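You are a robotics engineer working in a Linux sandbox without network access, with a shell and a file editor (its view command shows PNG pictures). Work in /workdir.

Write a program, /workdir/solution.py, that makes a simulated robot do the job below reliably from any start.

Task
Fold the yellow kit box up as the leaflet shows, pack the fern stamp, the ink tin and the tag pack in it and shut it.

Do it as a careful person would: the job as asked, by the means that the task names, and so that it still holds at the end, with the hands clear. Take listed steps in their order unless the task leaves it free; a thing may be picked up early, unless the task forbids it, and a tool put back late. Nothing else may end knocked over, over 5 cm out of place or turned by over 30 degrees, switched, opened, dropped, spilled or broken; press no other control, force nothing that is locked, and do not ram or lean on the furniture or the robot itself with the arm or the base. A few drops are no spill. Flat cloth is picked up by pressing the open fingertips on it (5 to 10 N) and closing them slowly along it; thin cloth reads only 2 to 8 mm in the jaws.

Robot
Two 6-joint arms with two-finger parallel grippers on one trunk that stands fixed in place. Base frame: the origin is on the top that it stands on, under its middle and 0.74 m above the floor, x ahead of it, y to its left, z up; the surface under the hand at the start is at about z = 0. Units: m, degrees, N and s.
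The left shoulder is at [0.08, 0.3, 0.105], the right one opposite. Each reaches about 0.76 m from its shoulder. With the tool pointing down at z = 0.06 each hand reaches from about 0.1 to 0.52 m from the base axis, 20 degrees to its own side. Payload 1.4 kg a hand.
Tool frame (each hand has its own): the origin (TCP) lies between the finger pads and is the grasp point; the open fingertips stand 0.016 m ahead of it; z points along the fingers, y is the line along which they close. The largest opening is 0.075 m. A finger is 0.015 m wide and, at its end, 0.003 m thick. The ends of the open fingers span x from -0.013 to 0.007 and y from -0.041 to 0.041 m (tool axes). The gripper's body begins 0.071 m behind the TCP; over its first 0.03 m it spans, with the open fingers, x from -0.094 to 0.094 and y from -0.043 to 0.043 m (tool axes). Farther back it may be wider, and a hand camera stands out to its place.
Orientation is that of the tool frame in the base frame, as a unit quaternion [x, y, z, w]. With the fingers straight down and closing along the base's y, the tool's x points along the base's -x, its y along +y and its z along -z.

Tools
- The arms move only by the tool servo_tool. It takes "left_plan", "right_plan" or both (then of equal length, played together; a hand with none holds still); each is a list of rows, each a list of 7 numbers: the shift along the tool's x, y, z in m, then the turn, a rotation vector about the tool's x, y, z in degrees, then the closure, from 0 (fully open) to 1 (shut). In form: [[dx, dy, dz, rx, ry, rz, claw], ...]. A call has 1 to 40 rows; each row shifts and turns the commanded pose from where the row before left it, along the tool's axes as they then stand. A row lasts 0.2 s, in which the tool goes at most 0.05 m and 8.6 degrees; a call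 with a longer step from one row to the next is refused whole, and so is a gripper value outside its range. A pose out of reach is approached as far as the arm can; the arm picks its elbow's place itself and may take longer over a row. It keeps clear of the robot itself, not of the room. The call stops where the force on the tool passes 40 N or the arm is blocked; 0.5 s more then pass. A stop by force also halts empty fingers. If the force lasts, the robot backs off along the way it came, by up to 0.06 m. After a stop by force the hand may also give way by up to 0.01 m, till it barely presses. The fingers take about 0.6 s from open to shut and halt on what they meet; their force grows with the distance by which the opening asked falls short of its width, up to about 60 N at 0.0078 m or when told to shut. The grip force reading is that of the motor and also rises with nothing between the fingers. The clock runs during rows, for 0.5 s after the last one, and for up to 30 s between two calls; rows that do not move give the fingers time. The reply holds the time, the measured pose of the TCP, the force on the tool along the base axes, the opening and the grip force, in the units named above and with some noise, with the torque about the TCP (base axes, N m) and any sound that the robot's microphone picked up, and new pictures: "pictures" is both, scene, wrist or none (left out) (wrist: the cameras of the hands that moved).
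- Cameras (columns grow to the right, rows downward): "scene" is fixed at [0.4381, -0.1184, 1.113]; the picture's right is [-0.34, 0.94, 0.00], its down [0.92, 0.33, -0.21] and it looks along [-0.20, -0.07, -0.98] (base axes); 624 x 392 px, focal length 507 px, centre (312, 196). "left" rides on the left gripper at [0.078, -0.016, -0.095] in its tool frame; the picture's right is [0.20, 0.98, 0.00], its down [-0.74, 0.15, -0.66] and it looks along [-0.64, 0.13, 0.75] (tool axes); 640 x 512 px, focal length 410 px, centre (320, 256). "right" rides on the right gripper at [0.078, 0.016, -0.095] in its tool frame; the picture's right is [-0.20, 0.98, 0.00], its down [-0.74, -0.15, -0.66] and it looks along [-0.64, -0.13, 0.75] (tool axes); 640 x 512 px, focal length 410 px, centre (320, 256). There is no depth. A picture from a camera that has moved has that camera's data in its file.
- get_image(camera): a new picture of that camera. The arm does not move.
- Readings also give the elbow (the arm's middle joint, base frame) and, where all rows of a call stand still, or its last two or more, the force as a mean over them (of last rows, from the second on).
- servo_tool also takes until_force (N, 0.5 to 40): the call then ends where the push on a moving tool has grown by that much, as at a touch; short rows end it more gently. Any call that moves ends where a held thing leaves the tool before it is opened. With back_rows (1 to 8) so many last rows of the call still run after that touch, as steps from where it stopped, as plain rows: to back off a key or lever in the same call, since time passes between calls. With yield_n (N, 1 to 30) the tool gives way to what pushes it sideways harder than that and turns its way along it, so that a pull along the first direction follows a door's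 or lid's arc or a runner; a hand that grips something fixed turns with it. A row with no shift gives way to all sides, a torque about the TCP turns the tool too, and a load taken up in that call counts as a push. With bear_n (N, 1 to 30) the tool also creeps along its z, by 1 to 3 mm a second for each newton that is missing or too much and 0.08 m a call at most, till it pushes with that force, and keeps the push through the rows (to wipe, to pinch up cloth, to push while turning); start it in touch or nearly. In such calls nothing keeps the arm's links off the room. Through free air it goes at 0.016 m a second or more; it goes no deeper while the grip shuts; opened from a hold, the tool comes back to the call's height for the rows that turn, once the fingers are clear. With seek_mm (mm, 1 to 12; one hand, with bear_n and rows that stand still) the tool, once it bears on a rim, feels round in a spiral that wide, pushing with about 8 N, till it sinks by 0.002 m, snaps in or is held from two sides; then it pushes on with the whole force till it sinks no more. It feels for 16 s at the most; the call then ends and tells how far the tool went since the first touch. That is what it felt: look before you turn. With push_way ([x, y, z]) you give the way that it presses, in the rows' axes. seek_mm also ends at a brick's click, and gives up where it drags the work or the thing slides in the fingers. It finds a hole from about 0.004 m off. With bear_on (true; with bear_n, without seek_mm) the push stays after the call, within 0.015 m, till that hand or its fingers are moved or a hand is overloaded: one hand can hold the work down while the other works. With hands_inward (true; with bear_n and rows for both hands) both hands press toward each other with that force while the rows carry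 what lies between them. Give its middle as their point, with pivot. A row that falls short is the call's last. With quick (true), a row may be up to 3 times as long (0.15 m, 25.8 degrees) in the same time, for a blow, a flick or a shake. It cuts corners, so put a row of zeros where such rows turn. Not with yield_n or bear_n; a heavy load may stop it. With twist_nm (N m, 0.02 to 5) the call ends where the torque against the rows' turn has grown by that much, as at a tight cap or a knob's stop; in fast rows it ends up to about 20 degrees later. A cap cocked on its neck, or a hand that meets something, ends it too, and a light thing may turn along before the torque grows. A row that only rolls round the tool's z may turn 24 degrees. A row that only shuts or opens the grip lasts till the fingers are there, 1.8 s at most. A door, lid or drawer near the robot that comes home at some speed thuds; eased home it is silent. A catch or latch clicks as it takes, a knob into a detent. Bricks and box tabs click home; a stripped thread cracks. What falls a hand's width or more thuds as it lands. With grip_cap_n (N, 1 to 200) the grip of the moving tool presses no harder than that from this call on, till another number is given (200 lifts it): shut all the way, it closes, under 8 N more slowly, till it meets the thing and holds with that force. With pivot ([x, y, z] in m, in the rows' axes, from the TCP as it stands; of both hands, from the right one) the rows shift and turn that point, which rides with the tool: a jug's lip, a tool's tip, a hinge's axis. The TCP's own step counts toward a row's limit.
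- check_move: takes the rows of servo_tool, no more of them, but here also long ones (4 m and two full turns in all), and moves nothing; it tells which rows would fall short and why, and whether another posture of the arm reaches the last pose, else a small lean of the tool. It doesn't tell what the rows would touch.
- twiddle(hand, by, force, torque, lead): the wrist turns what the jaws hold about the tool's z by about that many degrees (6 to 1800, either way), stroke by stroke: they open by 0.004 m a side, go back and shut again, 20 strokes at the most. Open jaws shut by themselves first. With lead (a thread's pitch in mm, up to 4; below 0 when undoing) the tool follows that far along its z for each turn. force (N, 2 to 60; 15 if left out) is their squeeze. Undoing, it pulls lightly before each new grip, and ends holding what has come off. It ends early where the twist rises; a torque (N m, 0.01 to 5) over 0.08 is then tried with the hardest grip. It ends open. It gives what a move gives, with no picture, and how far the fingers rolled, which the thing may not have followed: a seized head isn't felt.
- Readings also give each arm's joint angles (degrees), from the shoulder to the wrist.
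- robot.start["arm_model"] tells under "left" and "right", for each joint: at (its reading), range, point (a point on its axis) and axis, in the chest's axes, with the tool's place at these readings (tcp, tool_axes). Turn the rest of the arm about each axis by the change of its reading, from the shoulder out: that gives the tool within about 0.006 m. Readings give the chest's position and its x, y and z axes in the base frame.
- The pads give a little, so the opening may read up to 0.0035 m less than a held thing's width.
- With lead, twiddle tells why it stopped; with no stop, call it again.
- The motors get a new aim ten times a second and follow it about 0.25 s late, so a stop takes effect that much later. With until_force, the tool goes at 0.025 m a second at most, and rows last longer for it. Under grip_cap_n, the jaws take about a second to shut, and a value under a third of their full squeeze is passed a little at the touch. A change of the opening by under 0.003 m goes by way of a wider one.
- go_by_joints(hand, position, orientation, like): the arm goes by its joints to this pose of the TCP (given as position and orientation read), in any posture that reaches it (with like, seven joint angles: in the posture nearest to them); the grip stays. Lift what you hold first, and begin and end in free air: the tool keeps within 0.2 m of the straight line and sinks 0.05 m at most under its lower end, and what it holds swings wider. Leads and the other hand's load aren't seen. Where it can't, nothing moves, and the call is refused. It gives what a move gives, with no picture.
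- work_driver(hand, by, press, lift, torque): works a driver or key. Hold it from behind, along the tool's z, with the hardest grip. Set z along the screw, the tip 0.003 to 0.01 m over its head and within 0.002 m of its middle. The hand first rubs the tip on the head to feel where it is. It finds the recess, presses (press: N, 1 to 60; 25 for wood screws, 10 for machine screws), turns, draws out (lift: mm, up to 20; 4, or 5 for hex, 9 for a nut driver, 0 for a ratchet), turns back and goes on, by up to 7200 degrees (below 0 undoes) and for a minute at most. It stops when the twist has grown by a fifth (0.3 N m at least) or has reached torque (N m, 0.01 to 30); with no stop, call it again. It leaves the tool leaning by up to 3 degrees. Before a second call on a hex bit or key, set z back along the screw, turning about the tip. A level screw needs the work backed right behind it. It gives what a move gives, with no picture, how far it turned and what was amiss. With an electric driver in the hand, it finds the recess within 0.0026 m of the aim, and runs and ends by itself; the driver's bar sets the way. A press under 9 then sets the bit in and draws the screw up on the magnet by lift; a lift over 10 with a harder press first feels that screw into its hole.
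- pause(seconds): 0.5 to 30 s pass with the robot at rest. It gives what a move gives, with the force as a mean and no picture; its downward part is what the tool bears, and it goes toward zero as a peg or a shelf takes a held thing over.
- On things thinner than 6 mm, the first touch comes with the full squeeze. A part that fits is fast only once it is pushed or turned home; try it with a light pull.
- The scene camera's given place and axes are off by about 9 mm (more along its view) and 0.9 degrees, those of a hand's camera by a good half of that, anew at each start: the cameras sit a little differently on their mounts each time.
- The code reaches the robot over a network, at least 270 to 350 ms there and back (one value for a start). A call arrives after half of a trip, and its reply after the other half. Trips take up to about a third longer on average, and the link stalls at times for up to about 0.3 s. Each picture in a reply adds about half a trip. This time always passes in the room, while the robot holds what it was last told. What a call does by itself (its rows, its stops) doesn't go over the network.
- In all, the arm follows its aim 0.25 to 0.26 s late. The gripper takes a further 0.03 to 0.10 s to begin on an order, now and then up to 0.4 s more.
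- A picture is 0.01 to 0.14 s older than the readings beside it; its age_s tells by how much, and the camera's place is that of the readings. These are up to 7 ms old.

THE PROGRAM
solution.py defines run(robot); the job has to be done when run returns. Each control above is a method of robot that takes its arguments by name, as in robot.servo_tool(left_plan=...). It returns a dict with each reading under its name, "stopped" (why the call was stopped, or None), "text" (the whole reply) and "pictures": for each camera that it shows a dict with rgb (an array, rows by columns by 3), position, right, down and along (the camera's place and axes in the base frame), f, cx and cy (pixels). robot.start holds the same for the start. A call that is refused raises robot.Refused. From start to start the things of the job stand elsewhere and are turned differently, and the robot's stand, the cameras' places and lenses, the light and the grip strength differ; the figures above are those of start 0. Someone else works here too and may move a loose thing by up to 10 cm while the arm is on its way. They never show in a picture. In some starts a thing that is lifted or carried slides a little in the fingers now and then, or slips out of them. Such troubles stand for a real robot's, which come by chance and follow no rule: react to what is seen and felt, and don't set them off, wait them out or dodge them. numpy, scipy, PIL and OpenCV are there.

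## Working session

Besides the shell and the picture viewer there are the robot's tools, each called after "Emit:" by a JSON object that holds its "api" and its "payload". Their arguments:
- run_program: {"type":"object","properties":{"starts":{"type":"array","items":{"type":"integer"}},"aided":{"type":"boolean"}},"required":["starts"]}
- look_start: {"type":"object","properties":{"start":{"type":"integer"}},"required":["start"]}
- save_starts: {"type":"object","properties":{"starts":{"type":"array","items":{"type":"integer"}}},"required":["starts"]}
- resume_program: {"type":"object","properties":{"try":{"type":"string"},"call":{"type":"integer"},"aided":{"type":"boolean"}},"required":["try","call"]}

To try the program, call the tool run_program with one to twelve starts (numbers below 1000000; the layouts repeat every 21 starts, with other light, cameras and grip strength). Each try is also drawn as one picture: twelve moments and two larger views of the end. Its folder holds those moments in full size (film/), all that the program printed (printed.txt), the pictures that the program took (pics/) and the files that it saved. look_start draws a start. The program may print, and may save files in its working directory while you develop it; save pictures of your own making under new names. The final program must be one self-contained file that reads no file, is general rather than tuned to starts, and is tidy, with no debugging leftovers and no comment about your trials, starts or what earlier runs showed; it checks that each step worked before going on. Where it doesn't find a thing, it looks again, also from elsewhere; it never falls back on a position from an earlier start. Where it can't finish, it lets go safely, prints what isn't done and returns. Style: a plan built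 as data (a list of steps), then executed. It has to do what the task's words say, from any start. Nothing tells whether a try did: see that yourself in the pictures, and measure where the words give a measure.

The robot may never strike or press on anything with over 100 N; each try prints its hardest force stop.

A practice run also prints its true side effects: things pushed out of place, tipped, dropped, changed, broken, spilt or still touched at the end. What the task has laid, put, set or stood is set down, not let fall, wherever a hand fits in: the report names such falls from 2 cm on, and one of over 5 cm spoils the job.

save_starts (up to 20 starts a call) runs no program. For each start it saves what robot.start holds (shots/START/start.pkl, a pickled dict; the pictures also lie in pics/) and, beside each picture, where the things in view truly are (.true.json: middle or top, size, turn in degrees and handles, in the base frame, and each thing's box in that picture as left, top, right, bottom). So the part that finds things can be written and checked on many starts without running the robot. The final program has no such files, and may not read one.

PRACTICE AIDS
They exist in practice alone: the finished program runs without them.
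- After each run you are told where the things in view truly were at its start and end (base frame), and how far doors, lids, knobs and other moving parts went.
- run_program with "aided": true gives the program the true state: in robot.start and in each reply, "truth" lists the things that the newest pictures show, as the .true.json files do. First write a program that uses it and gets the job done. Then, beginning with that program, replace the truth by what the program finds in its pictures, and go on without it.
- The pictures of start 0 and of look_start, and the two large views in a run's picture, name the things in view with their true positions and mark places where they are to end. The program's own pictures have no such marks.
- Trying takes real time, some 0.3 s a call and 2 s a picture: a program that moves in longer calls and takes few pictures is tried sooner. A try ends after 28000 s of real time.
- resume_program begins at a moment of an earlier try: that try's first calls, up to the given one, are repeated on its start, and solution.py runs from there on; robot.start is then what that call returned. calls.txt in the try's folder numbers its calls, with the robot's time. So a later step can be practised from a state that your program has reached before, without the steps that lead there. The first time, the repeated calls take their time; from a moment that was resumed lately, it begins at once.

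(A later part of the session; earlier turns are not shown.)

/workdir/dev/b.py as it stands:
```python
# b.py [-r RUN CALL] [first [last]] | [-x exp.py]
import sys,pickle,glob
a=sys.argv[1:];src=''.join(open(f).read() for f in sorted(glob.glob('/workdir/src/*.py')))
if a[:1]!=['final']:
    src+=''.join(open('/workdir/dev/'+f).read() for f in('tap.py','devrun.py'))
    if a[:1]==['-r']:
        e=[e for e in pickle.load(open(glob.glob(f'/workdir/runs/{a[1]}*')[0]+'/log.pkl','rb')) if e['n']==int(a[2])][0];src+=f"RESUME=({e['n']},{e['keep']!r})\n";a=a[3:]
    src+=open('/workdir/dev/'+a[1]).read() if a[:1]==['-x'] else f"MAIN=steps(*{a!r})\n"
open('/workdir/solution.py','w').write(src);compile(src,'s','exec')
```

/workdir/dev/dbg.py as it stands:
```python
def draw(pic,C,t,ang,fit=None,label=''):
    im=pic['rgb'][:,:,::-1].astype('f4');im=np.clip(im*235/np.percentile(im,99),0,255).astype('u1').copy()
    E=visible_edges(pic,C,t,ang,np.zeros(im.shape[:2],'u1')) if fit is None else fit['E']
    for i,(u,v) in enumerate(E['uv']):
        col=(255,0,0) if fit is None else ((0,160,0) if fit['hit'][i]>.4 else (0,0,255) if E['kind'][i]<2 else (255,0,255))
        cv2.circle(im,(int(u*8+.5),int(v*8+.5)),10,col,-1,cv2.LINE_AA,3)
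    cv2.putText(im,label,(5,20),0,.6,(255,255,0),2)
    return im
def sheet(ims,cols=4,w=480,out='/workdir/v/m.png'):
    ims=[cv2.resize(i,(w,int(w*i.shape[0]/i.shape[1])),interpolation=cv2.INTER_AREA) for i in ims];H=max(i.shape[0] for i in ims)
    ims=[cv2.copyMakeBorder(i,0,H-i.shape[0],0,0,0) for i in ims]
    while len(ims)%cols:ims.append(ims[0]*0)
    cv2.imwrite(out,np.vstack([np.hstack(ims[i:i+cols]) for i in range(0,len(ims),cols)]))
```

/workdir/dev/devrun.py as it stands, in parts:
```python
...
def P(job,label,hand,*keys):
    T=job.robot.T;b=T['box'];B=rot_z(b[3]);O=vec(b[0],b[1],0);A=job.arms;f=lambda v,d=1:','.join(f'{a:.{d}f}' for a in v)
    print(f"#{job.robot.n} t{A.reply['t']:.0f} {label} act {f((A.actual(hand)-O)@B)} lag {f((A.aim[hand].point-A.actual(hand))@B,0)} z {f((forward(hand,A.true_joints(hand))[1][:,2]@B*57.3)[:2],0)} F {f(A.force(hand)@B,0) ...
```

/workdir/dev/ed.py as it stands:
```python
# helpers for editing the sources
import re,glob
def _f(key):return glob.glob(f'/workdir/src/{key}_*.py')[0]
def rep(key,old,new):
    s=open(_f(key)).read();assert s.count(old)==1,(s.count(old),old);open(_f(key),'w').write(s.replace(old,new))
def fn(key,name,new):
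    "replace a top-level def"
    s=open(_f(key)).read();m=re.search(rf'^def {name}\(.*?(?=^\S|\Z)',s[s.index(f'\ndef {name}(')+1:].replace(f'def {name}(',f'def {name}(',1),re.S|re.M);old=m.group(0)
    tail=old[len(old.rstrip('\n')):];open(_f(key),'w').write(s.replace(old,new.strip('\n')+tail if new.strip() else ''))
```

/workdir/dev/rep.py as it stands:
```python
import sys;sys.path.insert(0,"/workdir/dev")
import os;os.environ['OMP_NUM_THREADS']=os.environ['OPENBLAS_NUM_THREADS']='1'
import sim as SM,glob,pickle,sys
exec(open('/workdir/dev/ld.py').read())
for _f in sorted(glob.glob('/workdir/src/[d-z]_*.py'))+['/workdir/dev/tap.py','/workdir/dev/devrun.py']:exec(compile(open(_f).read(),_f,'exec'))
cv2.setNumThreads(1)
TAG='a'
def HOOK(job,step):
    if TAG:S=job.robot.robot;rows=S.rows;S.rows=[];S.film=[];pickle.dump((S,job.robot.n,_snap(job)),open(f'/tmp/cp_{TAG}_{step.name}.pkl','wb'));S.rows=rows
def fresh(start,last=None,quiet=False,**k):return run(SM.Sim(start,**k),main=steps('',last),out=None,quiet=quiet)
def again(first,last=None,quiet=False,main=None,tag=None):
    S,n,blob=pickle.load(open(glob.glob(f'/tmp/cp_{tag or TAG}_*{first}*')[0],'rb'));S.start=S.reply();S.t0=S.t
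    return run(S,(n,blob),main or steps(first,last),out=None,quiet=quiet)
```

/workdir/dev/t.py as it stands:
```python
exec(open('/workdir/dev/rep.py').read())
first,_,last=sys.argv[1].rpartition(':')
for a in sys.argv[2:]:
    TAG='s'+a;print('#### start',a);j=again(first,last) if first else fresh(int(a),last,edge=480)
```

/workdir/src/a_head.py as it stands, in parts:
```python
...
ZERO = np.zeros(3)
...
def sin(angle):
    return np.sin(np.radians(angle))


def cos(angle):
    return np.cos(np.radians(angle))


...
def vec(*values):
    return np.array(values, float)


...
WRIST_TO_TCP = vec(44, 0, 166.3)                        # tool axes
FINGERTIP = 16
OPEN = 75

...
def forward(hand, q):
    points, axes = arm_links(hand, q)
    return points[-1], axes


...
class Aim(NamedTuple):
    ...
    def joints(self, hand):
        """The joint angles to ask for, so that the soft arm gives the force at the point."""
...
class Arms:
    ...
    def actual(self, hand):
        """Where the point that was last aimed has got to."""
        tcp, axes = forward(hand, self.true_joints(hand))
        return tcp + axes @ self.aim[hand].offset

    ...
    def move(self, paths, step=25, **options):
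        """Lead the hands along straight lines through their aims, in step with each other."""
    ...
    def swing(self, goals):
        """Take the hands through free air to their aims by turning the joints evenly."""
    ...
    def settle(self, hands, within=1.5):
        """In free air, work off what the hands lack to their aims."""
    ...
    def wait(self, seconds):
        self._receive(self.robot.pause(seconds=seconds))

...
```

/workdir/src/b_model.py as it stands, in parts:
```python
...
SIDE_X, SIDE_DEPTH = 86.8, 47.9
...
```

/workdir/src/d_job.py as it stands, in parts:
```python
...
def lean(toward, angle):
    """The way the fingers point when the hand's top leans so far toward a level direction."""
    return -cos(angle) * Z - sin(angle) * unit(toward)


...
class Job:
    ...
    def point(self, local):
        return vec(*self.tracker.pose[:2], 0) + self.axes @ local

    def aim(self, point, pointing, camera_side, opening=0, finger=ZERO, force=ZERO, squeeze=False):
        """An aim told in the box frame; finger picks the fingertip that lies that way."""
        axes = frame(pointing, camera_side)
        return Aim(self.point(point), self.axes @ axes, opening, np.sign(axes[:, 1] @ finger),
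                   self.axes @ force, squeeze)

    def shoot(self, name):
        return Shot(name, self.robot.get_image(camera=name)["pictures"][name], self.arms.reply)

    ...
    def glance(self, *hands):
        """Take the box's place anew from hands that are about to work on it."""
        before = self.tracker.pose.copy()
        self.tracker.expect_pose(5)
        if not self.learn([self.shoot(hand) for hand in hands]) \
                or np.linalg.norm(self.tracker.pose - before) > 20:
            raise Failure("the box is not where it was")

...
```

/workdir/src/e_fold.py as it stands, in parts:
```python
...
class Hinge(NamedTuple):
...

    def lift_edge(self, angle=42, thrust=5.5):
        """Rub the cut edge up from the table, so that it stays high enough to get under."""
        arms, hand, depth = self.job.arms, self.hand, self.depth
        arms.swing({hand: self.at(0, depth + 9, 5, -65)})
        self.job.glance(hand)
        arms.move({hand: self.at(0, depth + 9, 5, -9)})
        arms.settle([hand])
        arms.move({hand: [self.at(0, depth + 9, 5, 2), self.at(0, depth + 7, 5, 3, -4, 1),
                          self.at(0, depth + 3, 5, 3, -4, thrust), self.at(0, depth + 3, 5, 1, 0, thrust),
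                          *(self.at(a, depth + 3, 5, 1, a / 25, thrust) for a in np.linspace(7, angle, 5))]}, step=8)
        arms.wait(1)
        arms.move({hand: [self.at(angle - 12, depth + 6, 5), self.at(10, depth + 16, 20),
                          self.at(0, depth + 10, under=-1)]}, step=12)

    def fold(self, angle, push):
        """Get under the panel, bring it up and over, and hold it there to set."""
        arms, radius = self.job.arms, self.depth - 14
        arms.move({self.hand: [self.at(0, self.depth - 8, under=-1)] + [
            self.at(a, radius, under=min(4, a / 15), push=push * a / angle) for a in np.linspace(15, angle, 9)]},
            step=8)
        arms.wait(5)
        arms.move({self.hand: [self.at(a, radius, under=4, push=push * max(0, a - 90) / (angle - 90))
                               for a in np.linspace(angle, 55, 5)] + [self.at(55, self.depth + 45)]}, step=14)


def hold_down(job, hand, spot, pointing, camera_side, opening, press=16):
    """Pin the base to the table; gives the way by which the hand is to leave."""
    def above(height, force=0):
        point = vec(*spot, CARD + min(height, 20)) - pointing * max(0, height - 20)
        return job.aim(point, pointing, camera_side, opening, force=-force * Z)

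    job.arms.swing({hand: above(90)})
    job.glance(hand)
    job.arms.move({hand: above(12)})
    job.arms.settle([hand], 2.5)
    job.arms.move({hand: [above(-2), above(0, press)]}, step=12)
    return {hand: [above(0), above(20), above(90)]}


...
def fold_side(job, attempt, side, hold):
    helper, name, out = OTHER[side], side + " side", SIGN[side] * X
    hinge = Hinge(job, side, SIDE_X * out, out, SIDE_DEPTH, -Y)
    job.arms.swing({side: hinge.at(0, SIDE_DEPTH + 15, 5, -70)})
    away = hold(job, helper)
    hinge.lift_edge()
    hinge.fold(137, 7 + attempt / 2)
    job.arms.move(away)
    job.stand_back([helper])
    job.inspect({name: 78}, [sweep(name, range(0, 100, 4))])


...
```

View /workdir/runs/031_start12/film.png

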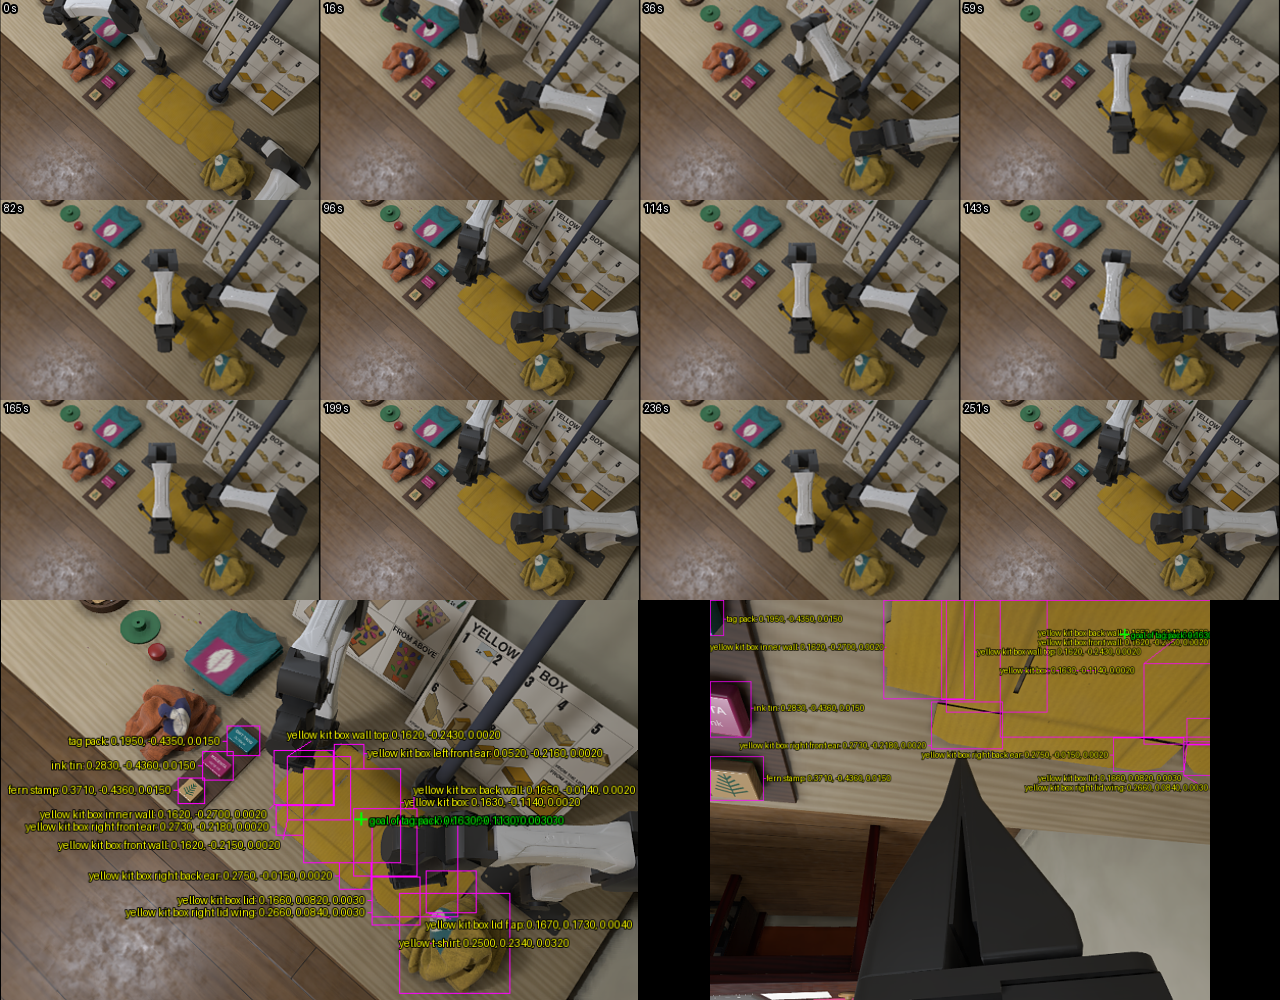

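```bash
cd /workdir/dev; cat > e9.py <<'E'
def MAIN(job):
    job.robot.quiet=True;A=job.arms;h='right'
    def at(x,z,fx=0,fz=0,sl=5,w=0):return job.aim((x,0,z),lean(X,sl),-Y,w,force=vec(fx,0,fz))
    def go(label,*a,**k):A.move({h:at(*a,**k)},step=8);P(job,label,h,'RS')
    go('z0',144,0);go('z-3',144,-3);go('press',143,-2,0,-6);job.shoot(h)
    go('push3',138,-2,-3,-4);go('push6',138,-2,-6,-4);job.shoot(h);go('unload',138,-2,-6,-2);go('unload',138,-1,-6,0)
    for z in(1,3,5,8,12,18):
        go(f'up{z}',138,z,-6,0)
        if z in(3,8):job.shoot(h)
        if (A.aim[h].point-A.actual(h))[0]>12:break
E
python3 b.py -r 031_start12 31 -x e9.py
```

```text
(no output)
```

Emit:
{"api": "resume_program", "payload": {"try": "031_start12", "call": 31, "aided": true}}

```text
start 12: the program ran to its end; ended at 80 s after 16 calls; force stops 0; side effects: kit box is still touched; picture: runs/032_start12/film.png
truly, at the start (base frame, m): yellow kit box middle [0.163, -0.112, 0.002], turned -1.0 degrees; fern stamp middle [0.371, -0.436, 0.015], turned 90.0 degrees; yellow kit box inside top [0.163, -0.11, 0.003], turned -1.0 degrees; ink tin middle [0.283, -0.436, 0.015], turned 90.0 degrees; tag pack middle [0.195, -0.435, 0.015], turned 90.0 degrees; orange t-shirt middle [0.272, -0.6, 0.03], its own corners (two of the hem, then the upper outer ends) [[0.243, -0.572, 0.001], [0.243, -0.592, 0.003], [0.291, -0.685, 0.001], [0.211, -0.532, 0.006]], the middle of its top edge [0.385, -0.558, 0.006], 21% lying open; yellow t-shirt middle [0.25, 0.234, 0.032], its own corners (two of the hem, then the upper outer ends) [[0.282, 0.212, 0.001], [0.282, 0.232, 0.003], [0.234, 0.324, 0.001], [0.314, 0.172, 0.006]], the middle of its top edge [0.138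, 0.2, 0.004], 21% lying open; folded teal t-shirt middle [0.025, -0.625, 0.031], turned 91.0 degrees; baren knob middle [0.155, -0.78, 0.017], turned -90.0 degrees; folded teal t-shirt middle [0.015, -0.629, 0.01], turned 89.0 degrees; goods board middle [0.283, -0.436, 0.003], turned 90.0 degrees; yellow kit box right lid wing middle [0.265, 0.086, 0.002], turned to -0.0 degrees (shut 90.0, open 0.0); yellow kit box lid flap middle [0.166, 0.175, 0.003], turned to 0.0 degrees (shut 90.0, open 0.0); yellow kit box lid middle [0.165, 0.084, 0.002], turned to 0.4 degrees (shut 90.0, open 0.0); yellow kit box right back ear middle [0.274, -0.013, 0.002], turned to -0.0 degrees (shut 90.0, open 0.0); yellow kit box inner wall middle [0.161, -0.267, 0.002], turned to 0.0 degrees (shut 90.0, open 0.0)
truly, at the end (base frame, m): yellow kit box middle [0.162, -0.112, 0.002], turned -1.0 degrees; fern stamp middle [0.371, -0.436, 0.015], turned 90.0 degrees; yellow kit box inside top [0.162, -0.11, 0.003], turned -1.0 degrees; ink tin middle [0.283, -0.436, 0.015], turned 90.0 degrees; tag pack middle [0.195, -0.435, 0.015], turned 90.0 degrees; yellow kit box right side middle [0.273, -0.114, 0.002], turned to 0.4 degrees (shut 90.0, open 0.0); yellow kit box back wall middle [0.164, -0.011, 0.002], turned to 0.3 degrees (shut 90.0, open 0.0); yellow kit box left side middle [0.052, -0.11, 0.002], turned to 0.1 degrees (shut 90.0, open 0.0); yellow kit box left back ear middle [0.053, -0.01, 0.002], turned to 0.1 degrees (shut 90.0, open 0.0); yellow kit box right front ear middle [0.271, -0.216, 0.002], turned to 0.1 degrees (shut 90.0, open 0.0); yellow kit box right back ear middle [0.274, -0.013, 0.002], turned to 0.1 degrees (shut 90.0, open 0.0); yellow kit box front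 wall middle [0.161, -0.213, 0.002], turned to 0.1 degrees (shut 90.0, open 0.0); yellow kit box lid middle [0.165, 0.084, 0.003], turned to 0.4 degrees (shut 90.0, open 0.0); yellow kit box wall top middle [0.16, -0.24, 0.002], turned to 0.0 degrees (shut 90.0, open 0.0); yellow kit box left lid wing middle [0.065, 0.089, 0.003], turned to -0.0 degrees (shut 90.0, open 0.0); yellow kit box left front ear middle [0.05, -0.213, 0.002], turned to 0.1 degrees (shut 90.0, open 0.0)
truly, parts that move: yellow kit box right lid wing turns from 90 (shut) to 0 (open) degrees: -0 at the start, -0 to -0 on the way, -0 at the end; yellow kit box lid flap turns from 90 (shut) to 0 (open) degrees: 0 at the start, 0 to 0 on the way, 0 at the end; yellow kit box lid turns from 90 (shut) to 0 (open) degrees: 0.4 at the start, 0.4 to 0.4 on the way, 0.4 at the end; yellow kit box right back ear turns from 90 (shut) to 0 (open) degrees: -0 at the start, -0 to 0.2 on the way, 0.1 at the end; yellow kit box inner wall turns from 90 (shut) to 0 (open) degrees: 0 at the start, 0 to 0 on the way, 0 at the end; yellow kit box back wall turns from 90 (shut) to 0 (open) degrees: 0.2 at the start, 0.2 to 0.3 on the way, 0.3 at the end; yellow kit box right side turns from 90 (shut) to 0 (open) degrees: -0 at the start, -0 to 6.1 on the way, 0.4 at the end; yellow kit box left side turns from 90 (shut) to 0 (open) degrees: -0 at the start, -0 to 0.1 on the way, 0.1 at the end
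```

```bash
cd /workdir; ./o
```

```text
runs/032_start12
#32 t64 z0 act 134.3,-1.7,0.4 lag 1,-1,-0 z -5,-0 F -0,-1,1 w0.0 g45 box 163,-112,-1 RS=0.0
#33 t65 z-3 act 134.4,-1.3,-1.1 lag 1,-1,-2 z -5,0 F -1,0,5 w0.0 g45 box 163,-112,-1 RS=0.0
#34 t67 press act 134.7,-1.1,-1.6 lag -0,-1,-0 z -5,0 F -0,0,8 w0.0 g45 box 163,-112,-1 RS=0.0
#36 t69 push3 act 132.1,-0.9,-0.7 lag -3,-2,-1 z -4,0 F 6,1,3 w0.0 g46 box 163,-112,-1 RS=0.0
#37 t70 push6 act 126.9,0.1,-0.9 lag 3,-3,-1 z -5,0 F 6,1,5 w0.0 g45 box 163,-112,-1 RS=0.0
#39 t72 unload act 125.6,-1.0,-0.5 lag 5,-1,-2 z -6,0 F 5,-1,2 w0.0 g46 box 162,-112,-1 RS=0.1
#40 t73 unload act 125.9,-0.8,1.2 lag 5,-2,-2 z -5,-0 F 5,1,-1 w0.0 g46 box 162,-112,-1 RS=1.5
#41 t74 up1 act 125.9,-0.9,1.2 lag 5,-2,-0 z -5,-0 F 4,-0,-1 w0.0 g46 box 162,-112,-1 RS=1.5
#42 t75 up3 act 125.9,-1.0,1.7 lag 5,-1,1 z -5,-0 F 4,0,-1 w0.0 g45 box 162,-112,-1 RS=1.9
#44 t77 up5 act 125.6,-1.3,3.3 lag 5,-1,2 z -6,-0 F 6,-0,-1 w0.0 g45 box 162,-112,-1 RS=3.9
#45 t78 up8 act 125.4,-1.3,5.1 lag 5,-1,3 z -6,-0 F 4,0,-1 w0.0 g45 box 162,-112,-1 RS=6.1
#47 t80 up12 act 101.2,-10.4,13.0 lag 29,8,-1 z -11,-2 F 0,-1,-0 w0.0 g45 box 162,-112,-1 RS=0.4
== @47 end t=79.8
```

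```bash
cd /workdir/dev; cat show.py | head -14; python3 show.py 032 right all 220,200,420,330 4 330
```

```text
# show.py RUN cam n1,n2.. [x0,y0,x1,y1] [cols] [w]
import sys,pickle,glob,cv2,numpy as np
exec(open('/workdir/dev/dbg.py').read())
d=sorted(glob.glob(f'/workdir/runs/{sys.argv[1].replace("last","")}*'))[-1]
L=pickle.load(open(d+'/log.pkl','rb'));a=sys.argv
ns=None if a[3]=='all' else [int(v) for v in a[3].split(',')];ims=[]
for e in L:
    for c in a[2].split(','):
        p=(e['r'].get('pictures') or {}).get(c)
        if p and (ns is None or e['n'] in ns):
            im=p['rgb'][:,:,::-1].astype('f4');im=(np.clip(im/np.percentile(im,99.5),0,1)**.7*250).astype('u1')
            if len(a)>4 and a[4]!='-':x0,y0,x1,y1=map(int,a[4].split(','));im=cv2.resize(im[y0:y1,x0:x1],None,fx=640/(x1-x0),fy=640/(x1-x0),interpolation=cv2.INTER_CUBIC)
            im=im.copy();cv2.putText(im,f"{e['n']} {e['tag']} {c}",(5,25),0,.8,(255,255,0),2);ims.append(im)
sheet(ims,int(a[5]) if len(a)>5 else 3,int(a[6]) if len(a)>6 else 420)
```

View /workdir/v/m.png

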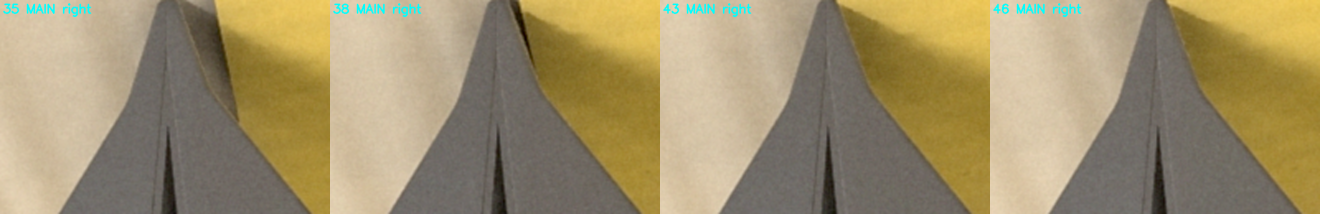

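```bash
cd /workdir/dev; cat > e9.py <<'E'
def MAIN(job):
    job.robot.quiet=True;A=job.arms;h='right'
    for sl,w,rock,F in((-6,0,0,6),(14,0,0,6),(7,40,0,4),(7,40,0,6),(7,40,.7,6),(7,40,.7,9)):
        def at(x,z,fx=0,fz=0,a=0):return job.aim((x,0,z),lean(X,sl-a*rock),-Y,w,X,force=vec(fx,0,fz))
        A.move({h:[at(144,25),at(144,8),at(144,-1),at(142,-2,-1,-4),at(135,-2,-F,-4),at(135,-2,-F,-1)]},step=12);P(job,f'== {sl,w,rock,F}',h,'RS');o=''
        for a in(4,8,12,17,24,32,42):
            A.move({h:at(SIDE_X+48*cos(a),48*sin(a),-F*cos(a)-a/25*sin(a),-F*sin(a)+a/25*cos(a),a)},step=8);p=(A.actual(h)-job.point(ZERO))@job.axes;r=job.robot.T['RS']
            o+=f' [{p[0]:.0f},{p[2]:.1f} edge {48*sin(r):.1f}]'
            if r<a/3 and a>5:break
        print(o);A.move({h:at(144,30)},step=20)
E
python3 b.py -r 031_start12 31 -x e9.py
```

```text
(no output)
```

Emit:
{"api": "resume_program", "payload": {"try": "031_start12", "call": 31, "aided": true}}

```text
start 12: the program ran to its end; ended at 140 s after 53 calls; force stops 0; side effects: kit box is still touched; picture: runs/033_start12/film.png
truly, at the start (base frame, m): yellow kit box middle [0.163, -0.112, 0.002], turned -1.0 degrees; fern stamp middle [0.371, -0.436, 0.015], turned 90.0 degrees; yellow kit box inside top [0.163, -0.11, 0.003], turned -1.0 degrees; ink tin middle [0.283, -0.436, 0.015], turned 90.0 degrees; tag pack middle [0.195, -0.435, 0.015], turned 90.0 degrees; orange t-shirt middle [0.272, -0.6, 0.03], its own corners (two of the hem, then the upper outer ends) [[0.243, -0.572, 0.001], [0.243, -0.592, 0.003], [0.291, -0.685, 0.001], [0.211, -0.532, 0.006]], the middle of its top edge [0.385, -0.558, 0.006], 21% lying open; yellow t-shirt middle [0.25, 0.234,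 0.032], its own corners (two of the hem, then the upper outer ends) [[0.282, 0.212, 0.001], [0.282, 0.232, 0.003], [0.234, 0.324, 0.001], [0.314, 0.172, 0.006]], the middle of its top edge [0.138, 0.2, 0.004], 21% lying open; folded teal t-shirt middle [0.025, -0.625, 0.031], turned 91.0 degrees; baren knob middle [0.155, -0.78, 0.017], turned -90.0 degrees; folded teal t-shirt middle [0.015, -0.629, 0.01], turned 89.0 degrees; goods board middle [0.283, -0.436, 0.003], turned 90.0 degrees; yellow kit box right lid wing middle [0.265, 0.086, 0.002], turned to -0.0 degrees (shut 90.0, open 0.0); yellow kit box lid flap middle [0.166, 0.175, 0.003], turned to 0.0 degrees (shut 90.0, open 0.0); yellow kit box lid middle [0.165, 0.084, 0.002], turned to 0.4 degrees (shut 90.0, open 0.0); yellow kit box right back ear middle [0.274, -0.013, 0.002], turned to -0.0 degrees (shut 90.0, open 0.0); yellow kit box inner wall middle [0.161, -0.267, 0.002], turned to 0.0 degrees (shut 90.0, open 0.0)
truly, at the end (base frame, m): yellow kit box middle [0.161, -0.113, 0.001], turned -1.0 degrees; fern stamp middle [0.371, -0.436, 0.015], turned 90.0 degrees; yellow kit box inside top [0.161, -0.111, 0.003], turned -1.0 degrees; ink tin middle [0.283, -0.436, 0.015], turned 90.0 degrees; tag pack middle [0.195, -0.435, 0.015], turned 90.0 degrees; yellow kit box right side middle [0.269, -0.115, 0.012], turned to 24.9 degrees (shut 90.0, open 0.0); yellow kit box back wall middle [0.163, -0.012, 0.002], turned to 0.5 degrees (shut 90.0, open 0.0); yellow kit box left side middle [0.05, -0.11, 0.002], turned to 0.1 degrees (shut 90.0, open 0.0); yellow kit box left back ear middle [0.052, -0.01, 0.002], turned to 0.2 degrees (shut 90.0, open 0.0); yellow kit box right back ear middle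 [0.271, -0.015, 0.012], turned to 0.1 degrees (shut 90.0, open 0.0); yellow kit box right front ear middle [0.267, -0.217, 0.012], turned to 0.0 degrees (shut 90.0, open 0.0); yellow kit box lid middle [0.165, 0.084, 0.003], turned to 0.2 degrees (shut 90.0, open 0.0); yellow kit box front wall middle [0.158, -0.213, 0.002], turned to 0.1 degrees (shut 90.0, open 0.0); yellow kit box left lid wing middle [0.065, 0.089, 0.003], turned to -0.0 degrees (shut 90.0, open 0.0); yellow kit box left front ear middle [0.048, -0.213, 0.002], turned to 0.1 degrees (shut 90.0, open 0.0); yellow kit box wall top middle [0.158, -0.241, 0.002], turned to 0.0 degrees (shut 90.0, open 0.0)
truly, parts that move: yellow kit box right lid wing turns from 90 (shut) to 0 (open) degrees: -0 at the start, -0 to -0 on the way, -0 at the end; yellow kit box lid flap turns from 90 (shut) to 0 (open) degrees: 0 at the start, 0 to 0 on the way, 0 at the end; yellow kit box lid turns from 90 (shut) to 0 (open) degrees: 0.4 at the start, 0.2 to 0.4 on the way, 0.2 at the end; yellow kit box right back ear turns from 90 (shut) to 0 (open) degrees: -0 at the start, -0 to 0.1 on the way, 0.1 at the end; yellow kit box inner wall turns from 90 (shut) to 0 (open) degrees: 0 at the start, 0 to 0 on the way, 0 at the end; yellow kit box right side turns from 90 (shut) to 0 (open) degrees: 0 at the start, 0 to 54.7 on the way, 24.9 at the end; yellow kit box back wall turns from 90 (shut) to 0 (open) degrees: 0.3 at the start, 0.3 to 0.6 on the way, 0.5 at the end; yellow kit box left side turns from 90 (shut) to 0 (open) degrees: 0.1 at the start, 0.1 to 0.1 on the way, 0.1 at the end
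```

```bash
cd /workdir; ./o
```

```text
runs/033_start12
#32 t66 == (-6, 0, 0, 6) act 126.0,-2.0,-0.4 lag 1,-0,-2 z 6,-0 F 6,-0,0 w0.0 g45 box 163,-112,-1 RS=0.4
 [134,1.5 edge 2.0] [134,3.6 edge 3.9] [134,6.0 edge 6.1] [133,8.8 edge 9.0] [132,13.3 edge 13.4] [113,18.9 edge 3.8]
#40 t77 == (14, 0, 0, 6) act 124.4,0.4,0.4 lag 3,-3,-2 z -14,0 F 5,-0,0 w0.0 g46 box 162,-112,-1 RS=4.5
 [132,1.9 edge 5.1] [132,4.5 edge 7.7] [132,5.5 edge 8.5] [131,8.3 edge 11.4] [130,13.3 edge 16.0] [128,16.6 edge 19.3] [125,23.5 edge 26.2]
#49 t91 == (7, 40, 0, 4) act 122.3,-1.5,0.1 lag 5,-1,-2 z -8,-0 F 3,-0,1 w40.0 g1 box 162,-112,-1 RS=9.3
 [130,1.8 edge 9.1] [129,4.0 edge 11.4] [129,6.4 edge 13.6] [128,9.7 edge 16.6] [126,14.1 edge 21.0] [124,18.1 edge 25.1] [119,24.6 edge 31.4]
#58 t104 == (7, 40, 0, 6) act 120.6,-0.5,-0.3 lag 7,-2,-2 z -8,-0 F 5,-1,1 w40.4 g2 box 162,-112,-1 RS=12.3
 [128,1.8 edge 12.1] [127,4.1 edge 14.2] [126,7.0 edge 16.8] [125,10.6 edge 20.6] [123,14.7 edge 24.3] [121,18.9 edge 28.3] [115,25.7 edge 34.9]
#67 t116 == (7, 40, 0.7, 6) act 120.9,-0.4,-0.1 lag 8,-2,-2 z -8,0 F 4,-0,2 w40.4 g2 box 161,-112,-1 RS=14.8
 [127,2.7 edge 15.0] [127,5.1 edge 17.8] [127,7.7 edge 20.4] [126,10.9 edge 23.5] [124,15.5 edge 28.0] [122,20.4 edge 32.6] [118,26.5 edge 38.0]
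#76 t130 == (7, 40, 0.7, 9) act 119.1,-0.1,-0.4 lag 9,-2,-2 z -8,0 F 7,1,2 w40.8 g3 box 161,-112,-1 RS=15.7
 [125,3.1 edge 16.4] [125,5.2 edge 18.9] [125,7.9 edge 21.6] [124,11.2 edge 25.0] [122,15.6 edge 29.2] [120,20.4 edge 33.9] [116,26.3 edge 39.2]
== @84 end t=139.8
```

```bash
cd /workdir/dev; cat > /tmp/e.py <<'E'
exec(open('ed.py').read())
s=open('/workdir/src/e_fold.py').read();a=s.index('    def lift_edge');b=s.index('        arms.wait(5)')
rep('e',s[a:b],'''    def meet_edge(self, slant, thrust):
        """Aims that set the fingertips on the table and slide them up to the free edge."""
        return [self.at(0, self.depth + 9, slant, 2), self.at(0, self.depth + 7, slant, 3.5, -4, 1),
                self.at(0, self.depth + 2, slant, 3.5, -3, thrust), self.at(0, self.depth + 2, slant, 2, 0, thrust)]

    def lift_edge(self, thrust=5):
        """Rub the cut edge up from the table, so that it stays high enough to get under."""
        arms, hand, depth = self.job.arms, self.hand, self.depth
        arms.swing({hand: self.at(0, depth + 9, 0, -65)})
        for _ in range(4):
            self.job.glance(hand)
            arms.move({hand: self.at(0, depth + 9, -8, -9)})
            arms.settle([hand])
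            arms.move({hand: self.meet_edge(-8, thrust) + [
                self.at(a, depth + 2, -8 - a / 2, 1, a / 25, thrust) for a in np.linspace(7, 28, 4)]}, step=8)
            arms.wait(2)
            slipped = (arms.aim[hand].point - arms.actual(hand)) @ self.job.axes @ self.out > 14
            arms.move({hand: [self.at(25, depth + 6, -15), self.at(25, depth + 22, 0)]}, step=14)
            if not slipped:
                return
            arms.move({hand: self.at(0, depth + 9, 0, -65)})

    def fold(self, angle, push):
        """Get under the panel, bring it up and over, and hold it there to set."""
        arms, radius = self.job.arms, self.depth - 14
        arms.move({self.hand: self.at(0, self.depth + 12, under=-8)})
        arms.move({self.hand: self.meet_edge(28, 3.5) + [
            self.at(a, radius, under=min(4, a / 15), push=push * (a / angle) ** 1.5)
            for a in np.linspace(15, angle, 9)]}, step=8)
''')
rep('e','''    job.arms.move({hand: [above(-2), above(0, press)]}, step=12)
''','''    give = np.linalg.norm(forward(hand, above(0, press).joints(hand))[0] - above(0).tcp)
    job.arms.move({hand: [above(4), above(-2), above(0, press * min(1, MOST_GIVE / give))]})
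''')
rep('a','''FINGERTIP = 16
''','''MOST_GIVE = 125                                         # an arm this far behind its command is not yet blocked
FINGERTIP = 16
''')
rep('e','SIDE_DEPTH + 15, 5, -70','SIDE_DEPTH + 15, 0, -70')
E
python3 /tmp/e.py; python3 t.py 'right side:left side' 9  > /tmp/o1 & python3 t.py 'right side:right side' 15 20 5 > /tmp/o2; wait; cat /tmp/o1 /tmp/o2 | grep -v 'see1\|slide' | cut -c1-130; python3 b.py '' 'right ears'
```

```text
#### start 9
== @21 fold the right side up
#32 lift_edge t58 rF10,2,1 w-0  RS=28  
#34 lift_edge t63 rF-4,-2,0 w-0  RS=11  
#36 fold t70 rF3,0,8 w-0  RBE=-4 RFE=-3 RS=131  
#37 fold t76  RBE=-6 RFE=-6 RS=134  
#38 fold t79 rF0,0,-2 w-0  RBE=0 RFE=0 RS=78  
   @45 see3 0.98 1.0,-0.6,0.1 RS~76
== @45 turn the box to face the robot
   @59 see3 0.97 0.4,-0.7,0.1 RS~74(78)
== @59 fold the left side up
#70 lift_edge t133 lF-4,12,0 w-0  LS=32  
#72 lift_edge t138 lF3,-4,2 w-0  LS=13  
#74 fold t145 lF-2,10,4 w-0  LBE=-4 LFE=-4 LS=132  
#76 fold t154 lF-2,-1,-2 w-0  LBE=0 LFE=0 LS=77  
   @83 see3 0.89 -0.0,-0.1,-0.1 LS~77
== @83 end t=162.7
#### start 15
== @21 fold the right side up
#31 lift_edge t60 rF9,3,2 w-0  RS=28  
#33 lift_edge t64 rF-5,-1,-1 w-0  RS=10  
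#35 fold t72 rF8,3,8 w-0  RS=127  
#36 fold t78  box=239,-215,1,23,0 RBE=-4 RFE=-4 RS=132  
#37 fold t81 rF0,0,-2 w-0  RBE=0 RFE=0 RS=76  
   @44 see3 0.97 0.3,-0.6,-0.1 RS~73(76)
== @44 end t=91.4
#### start 20
== @21 fold the right side up
#32 lift_edge t58 rF11,3,2 w-0  RS=27  
#34 lift_edge t62 rF-9,-4,-2 w-0  RS=10  
#36 fold t70 rF5,0,9 w-0  RBE=-5 RFE=-4 RS=132  
#37 fold t76  RBE=-7 RFE=-7 RS=136  
#38 fold t78 rF-11,-4,-4 w-0  RBE=0 RFE=0 RS=79  
   @45 see3 0.98 -0.2,-0.5,-0.0 RS~77(79)
== @45 end t=88.6
#### start 5
== @21 fold the right side up
#31 lift_edge t53 rF8,1,2 w-0  RS=30  
#33 lift_edge t58 rF-4,-3,-1 w-0  RS=11  
#35 fold t65 rF10,1,8 w-0  RBE=-5 RFE=-4 RS=133  
#36 fold t71  RS=134  
#37 fold t74 rF3,2,3 w-0  RBE=0 RFE=0 RS=78  
   @44 see3 0.97 1.0,-0.2,0.1 RS~76(78)
== @44 end t=82.2
```

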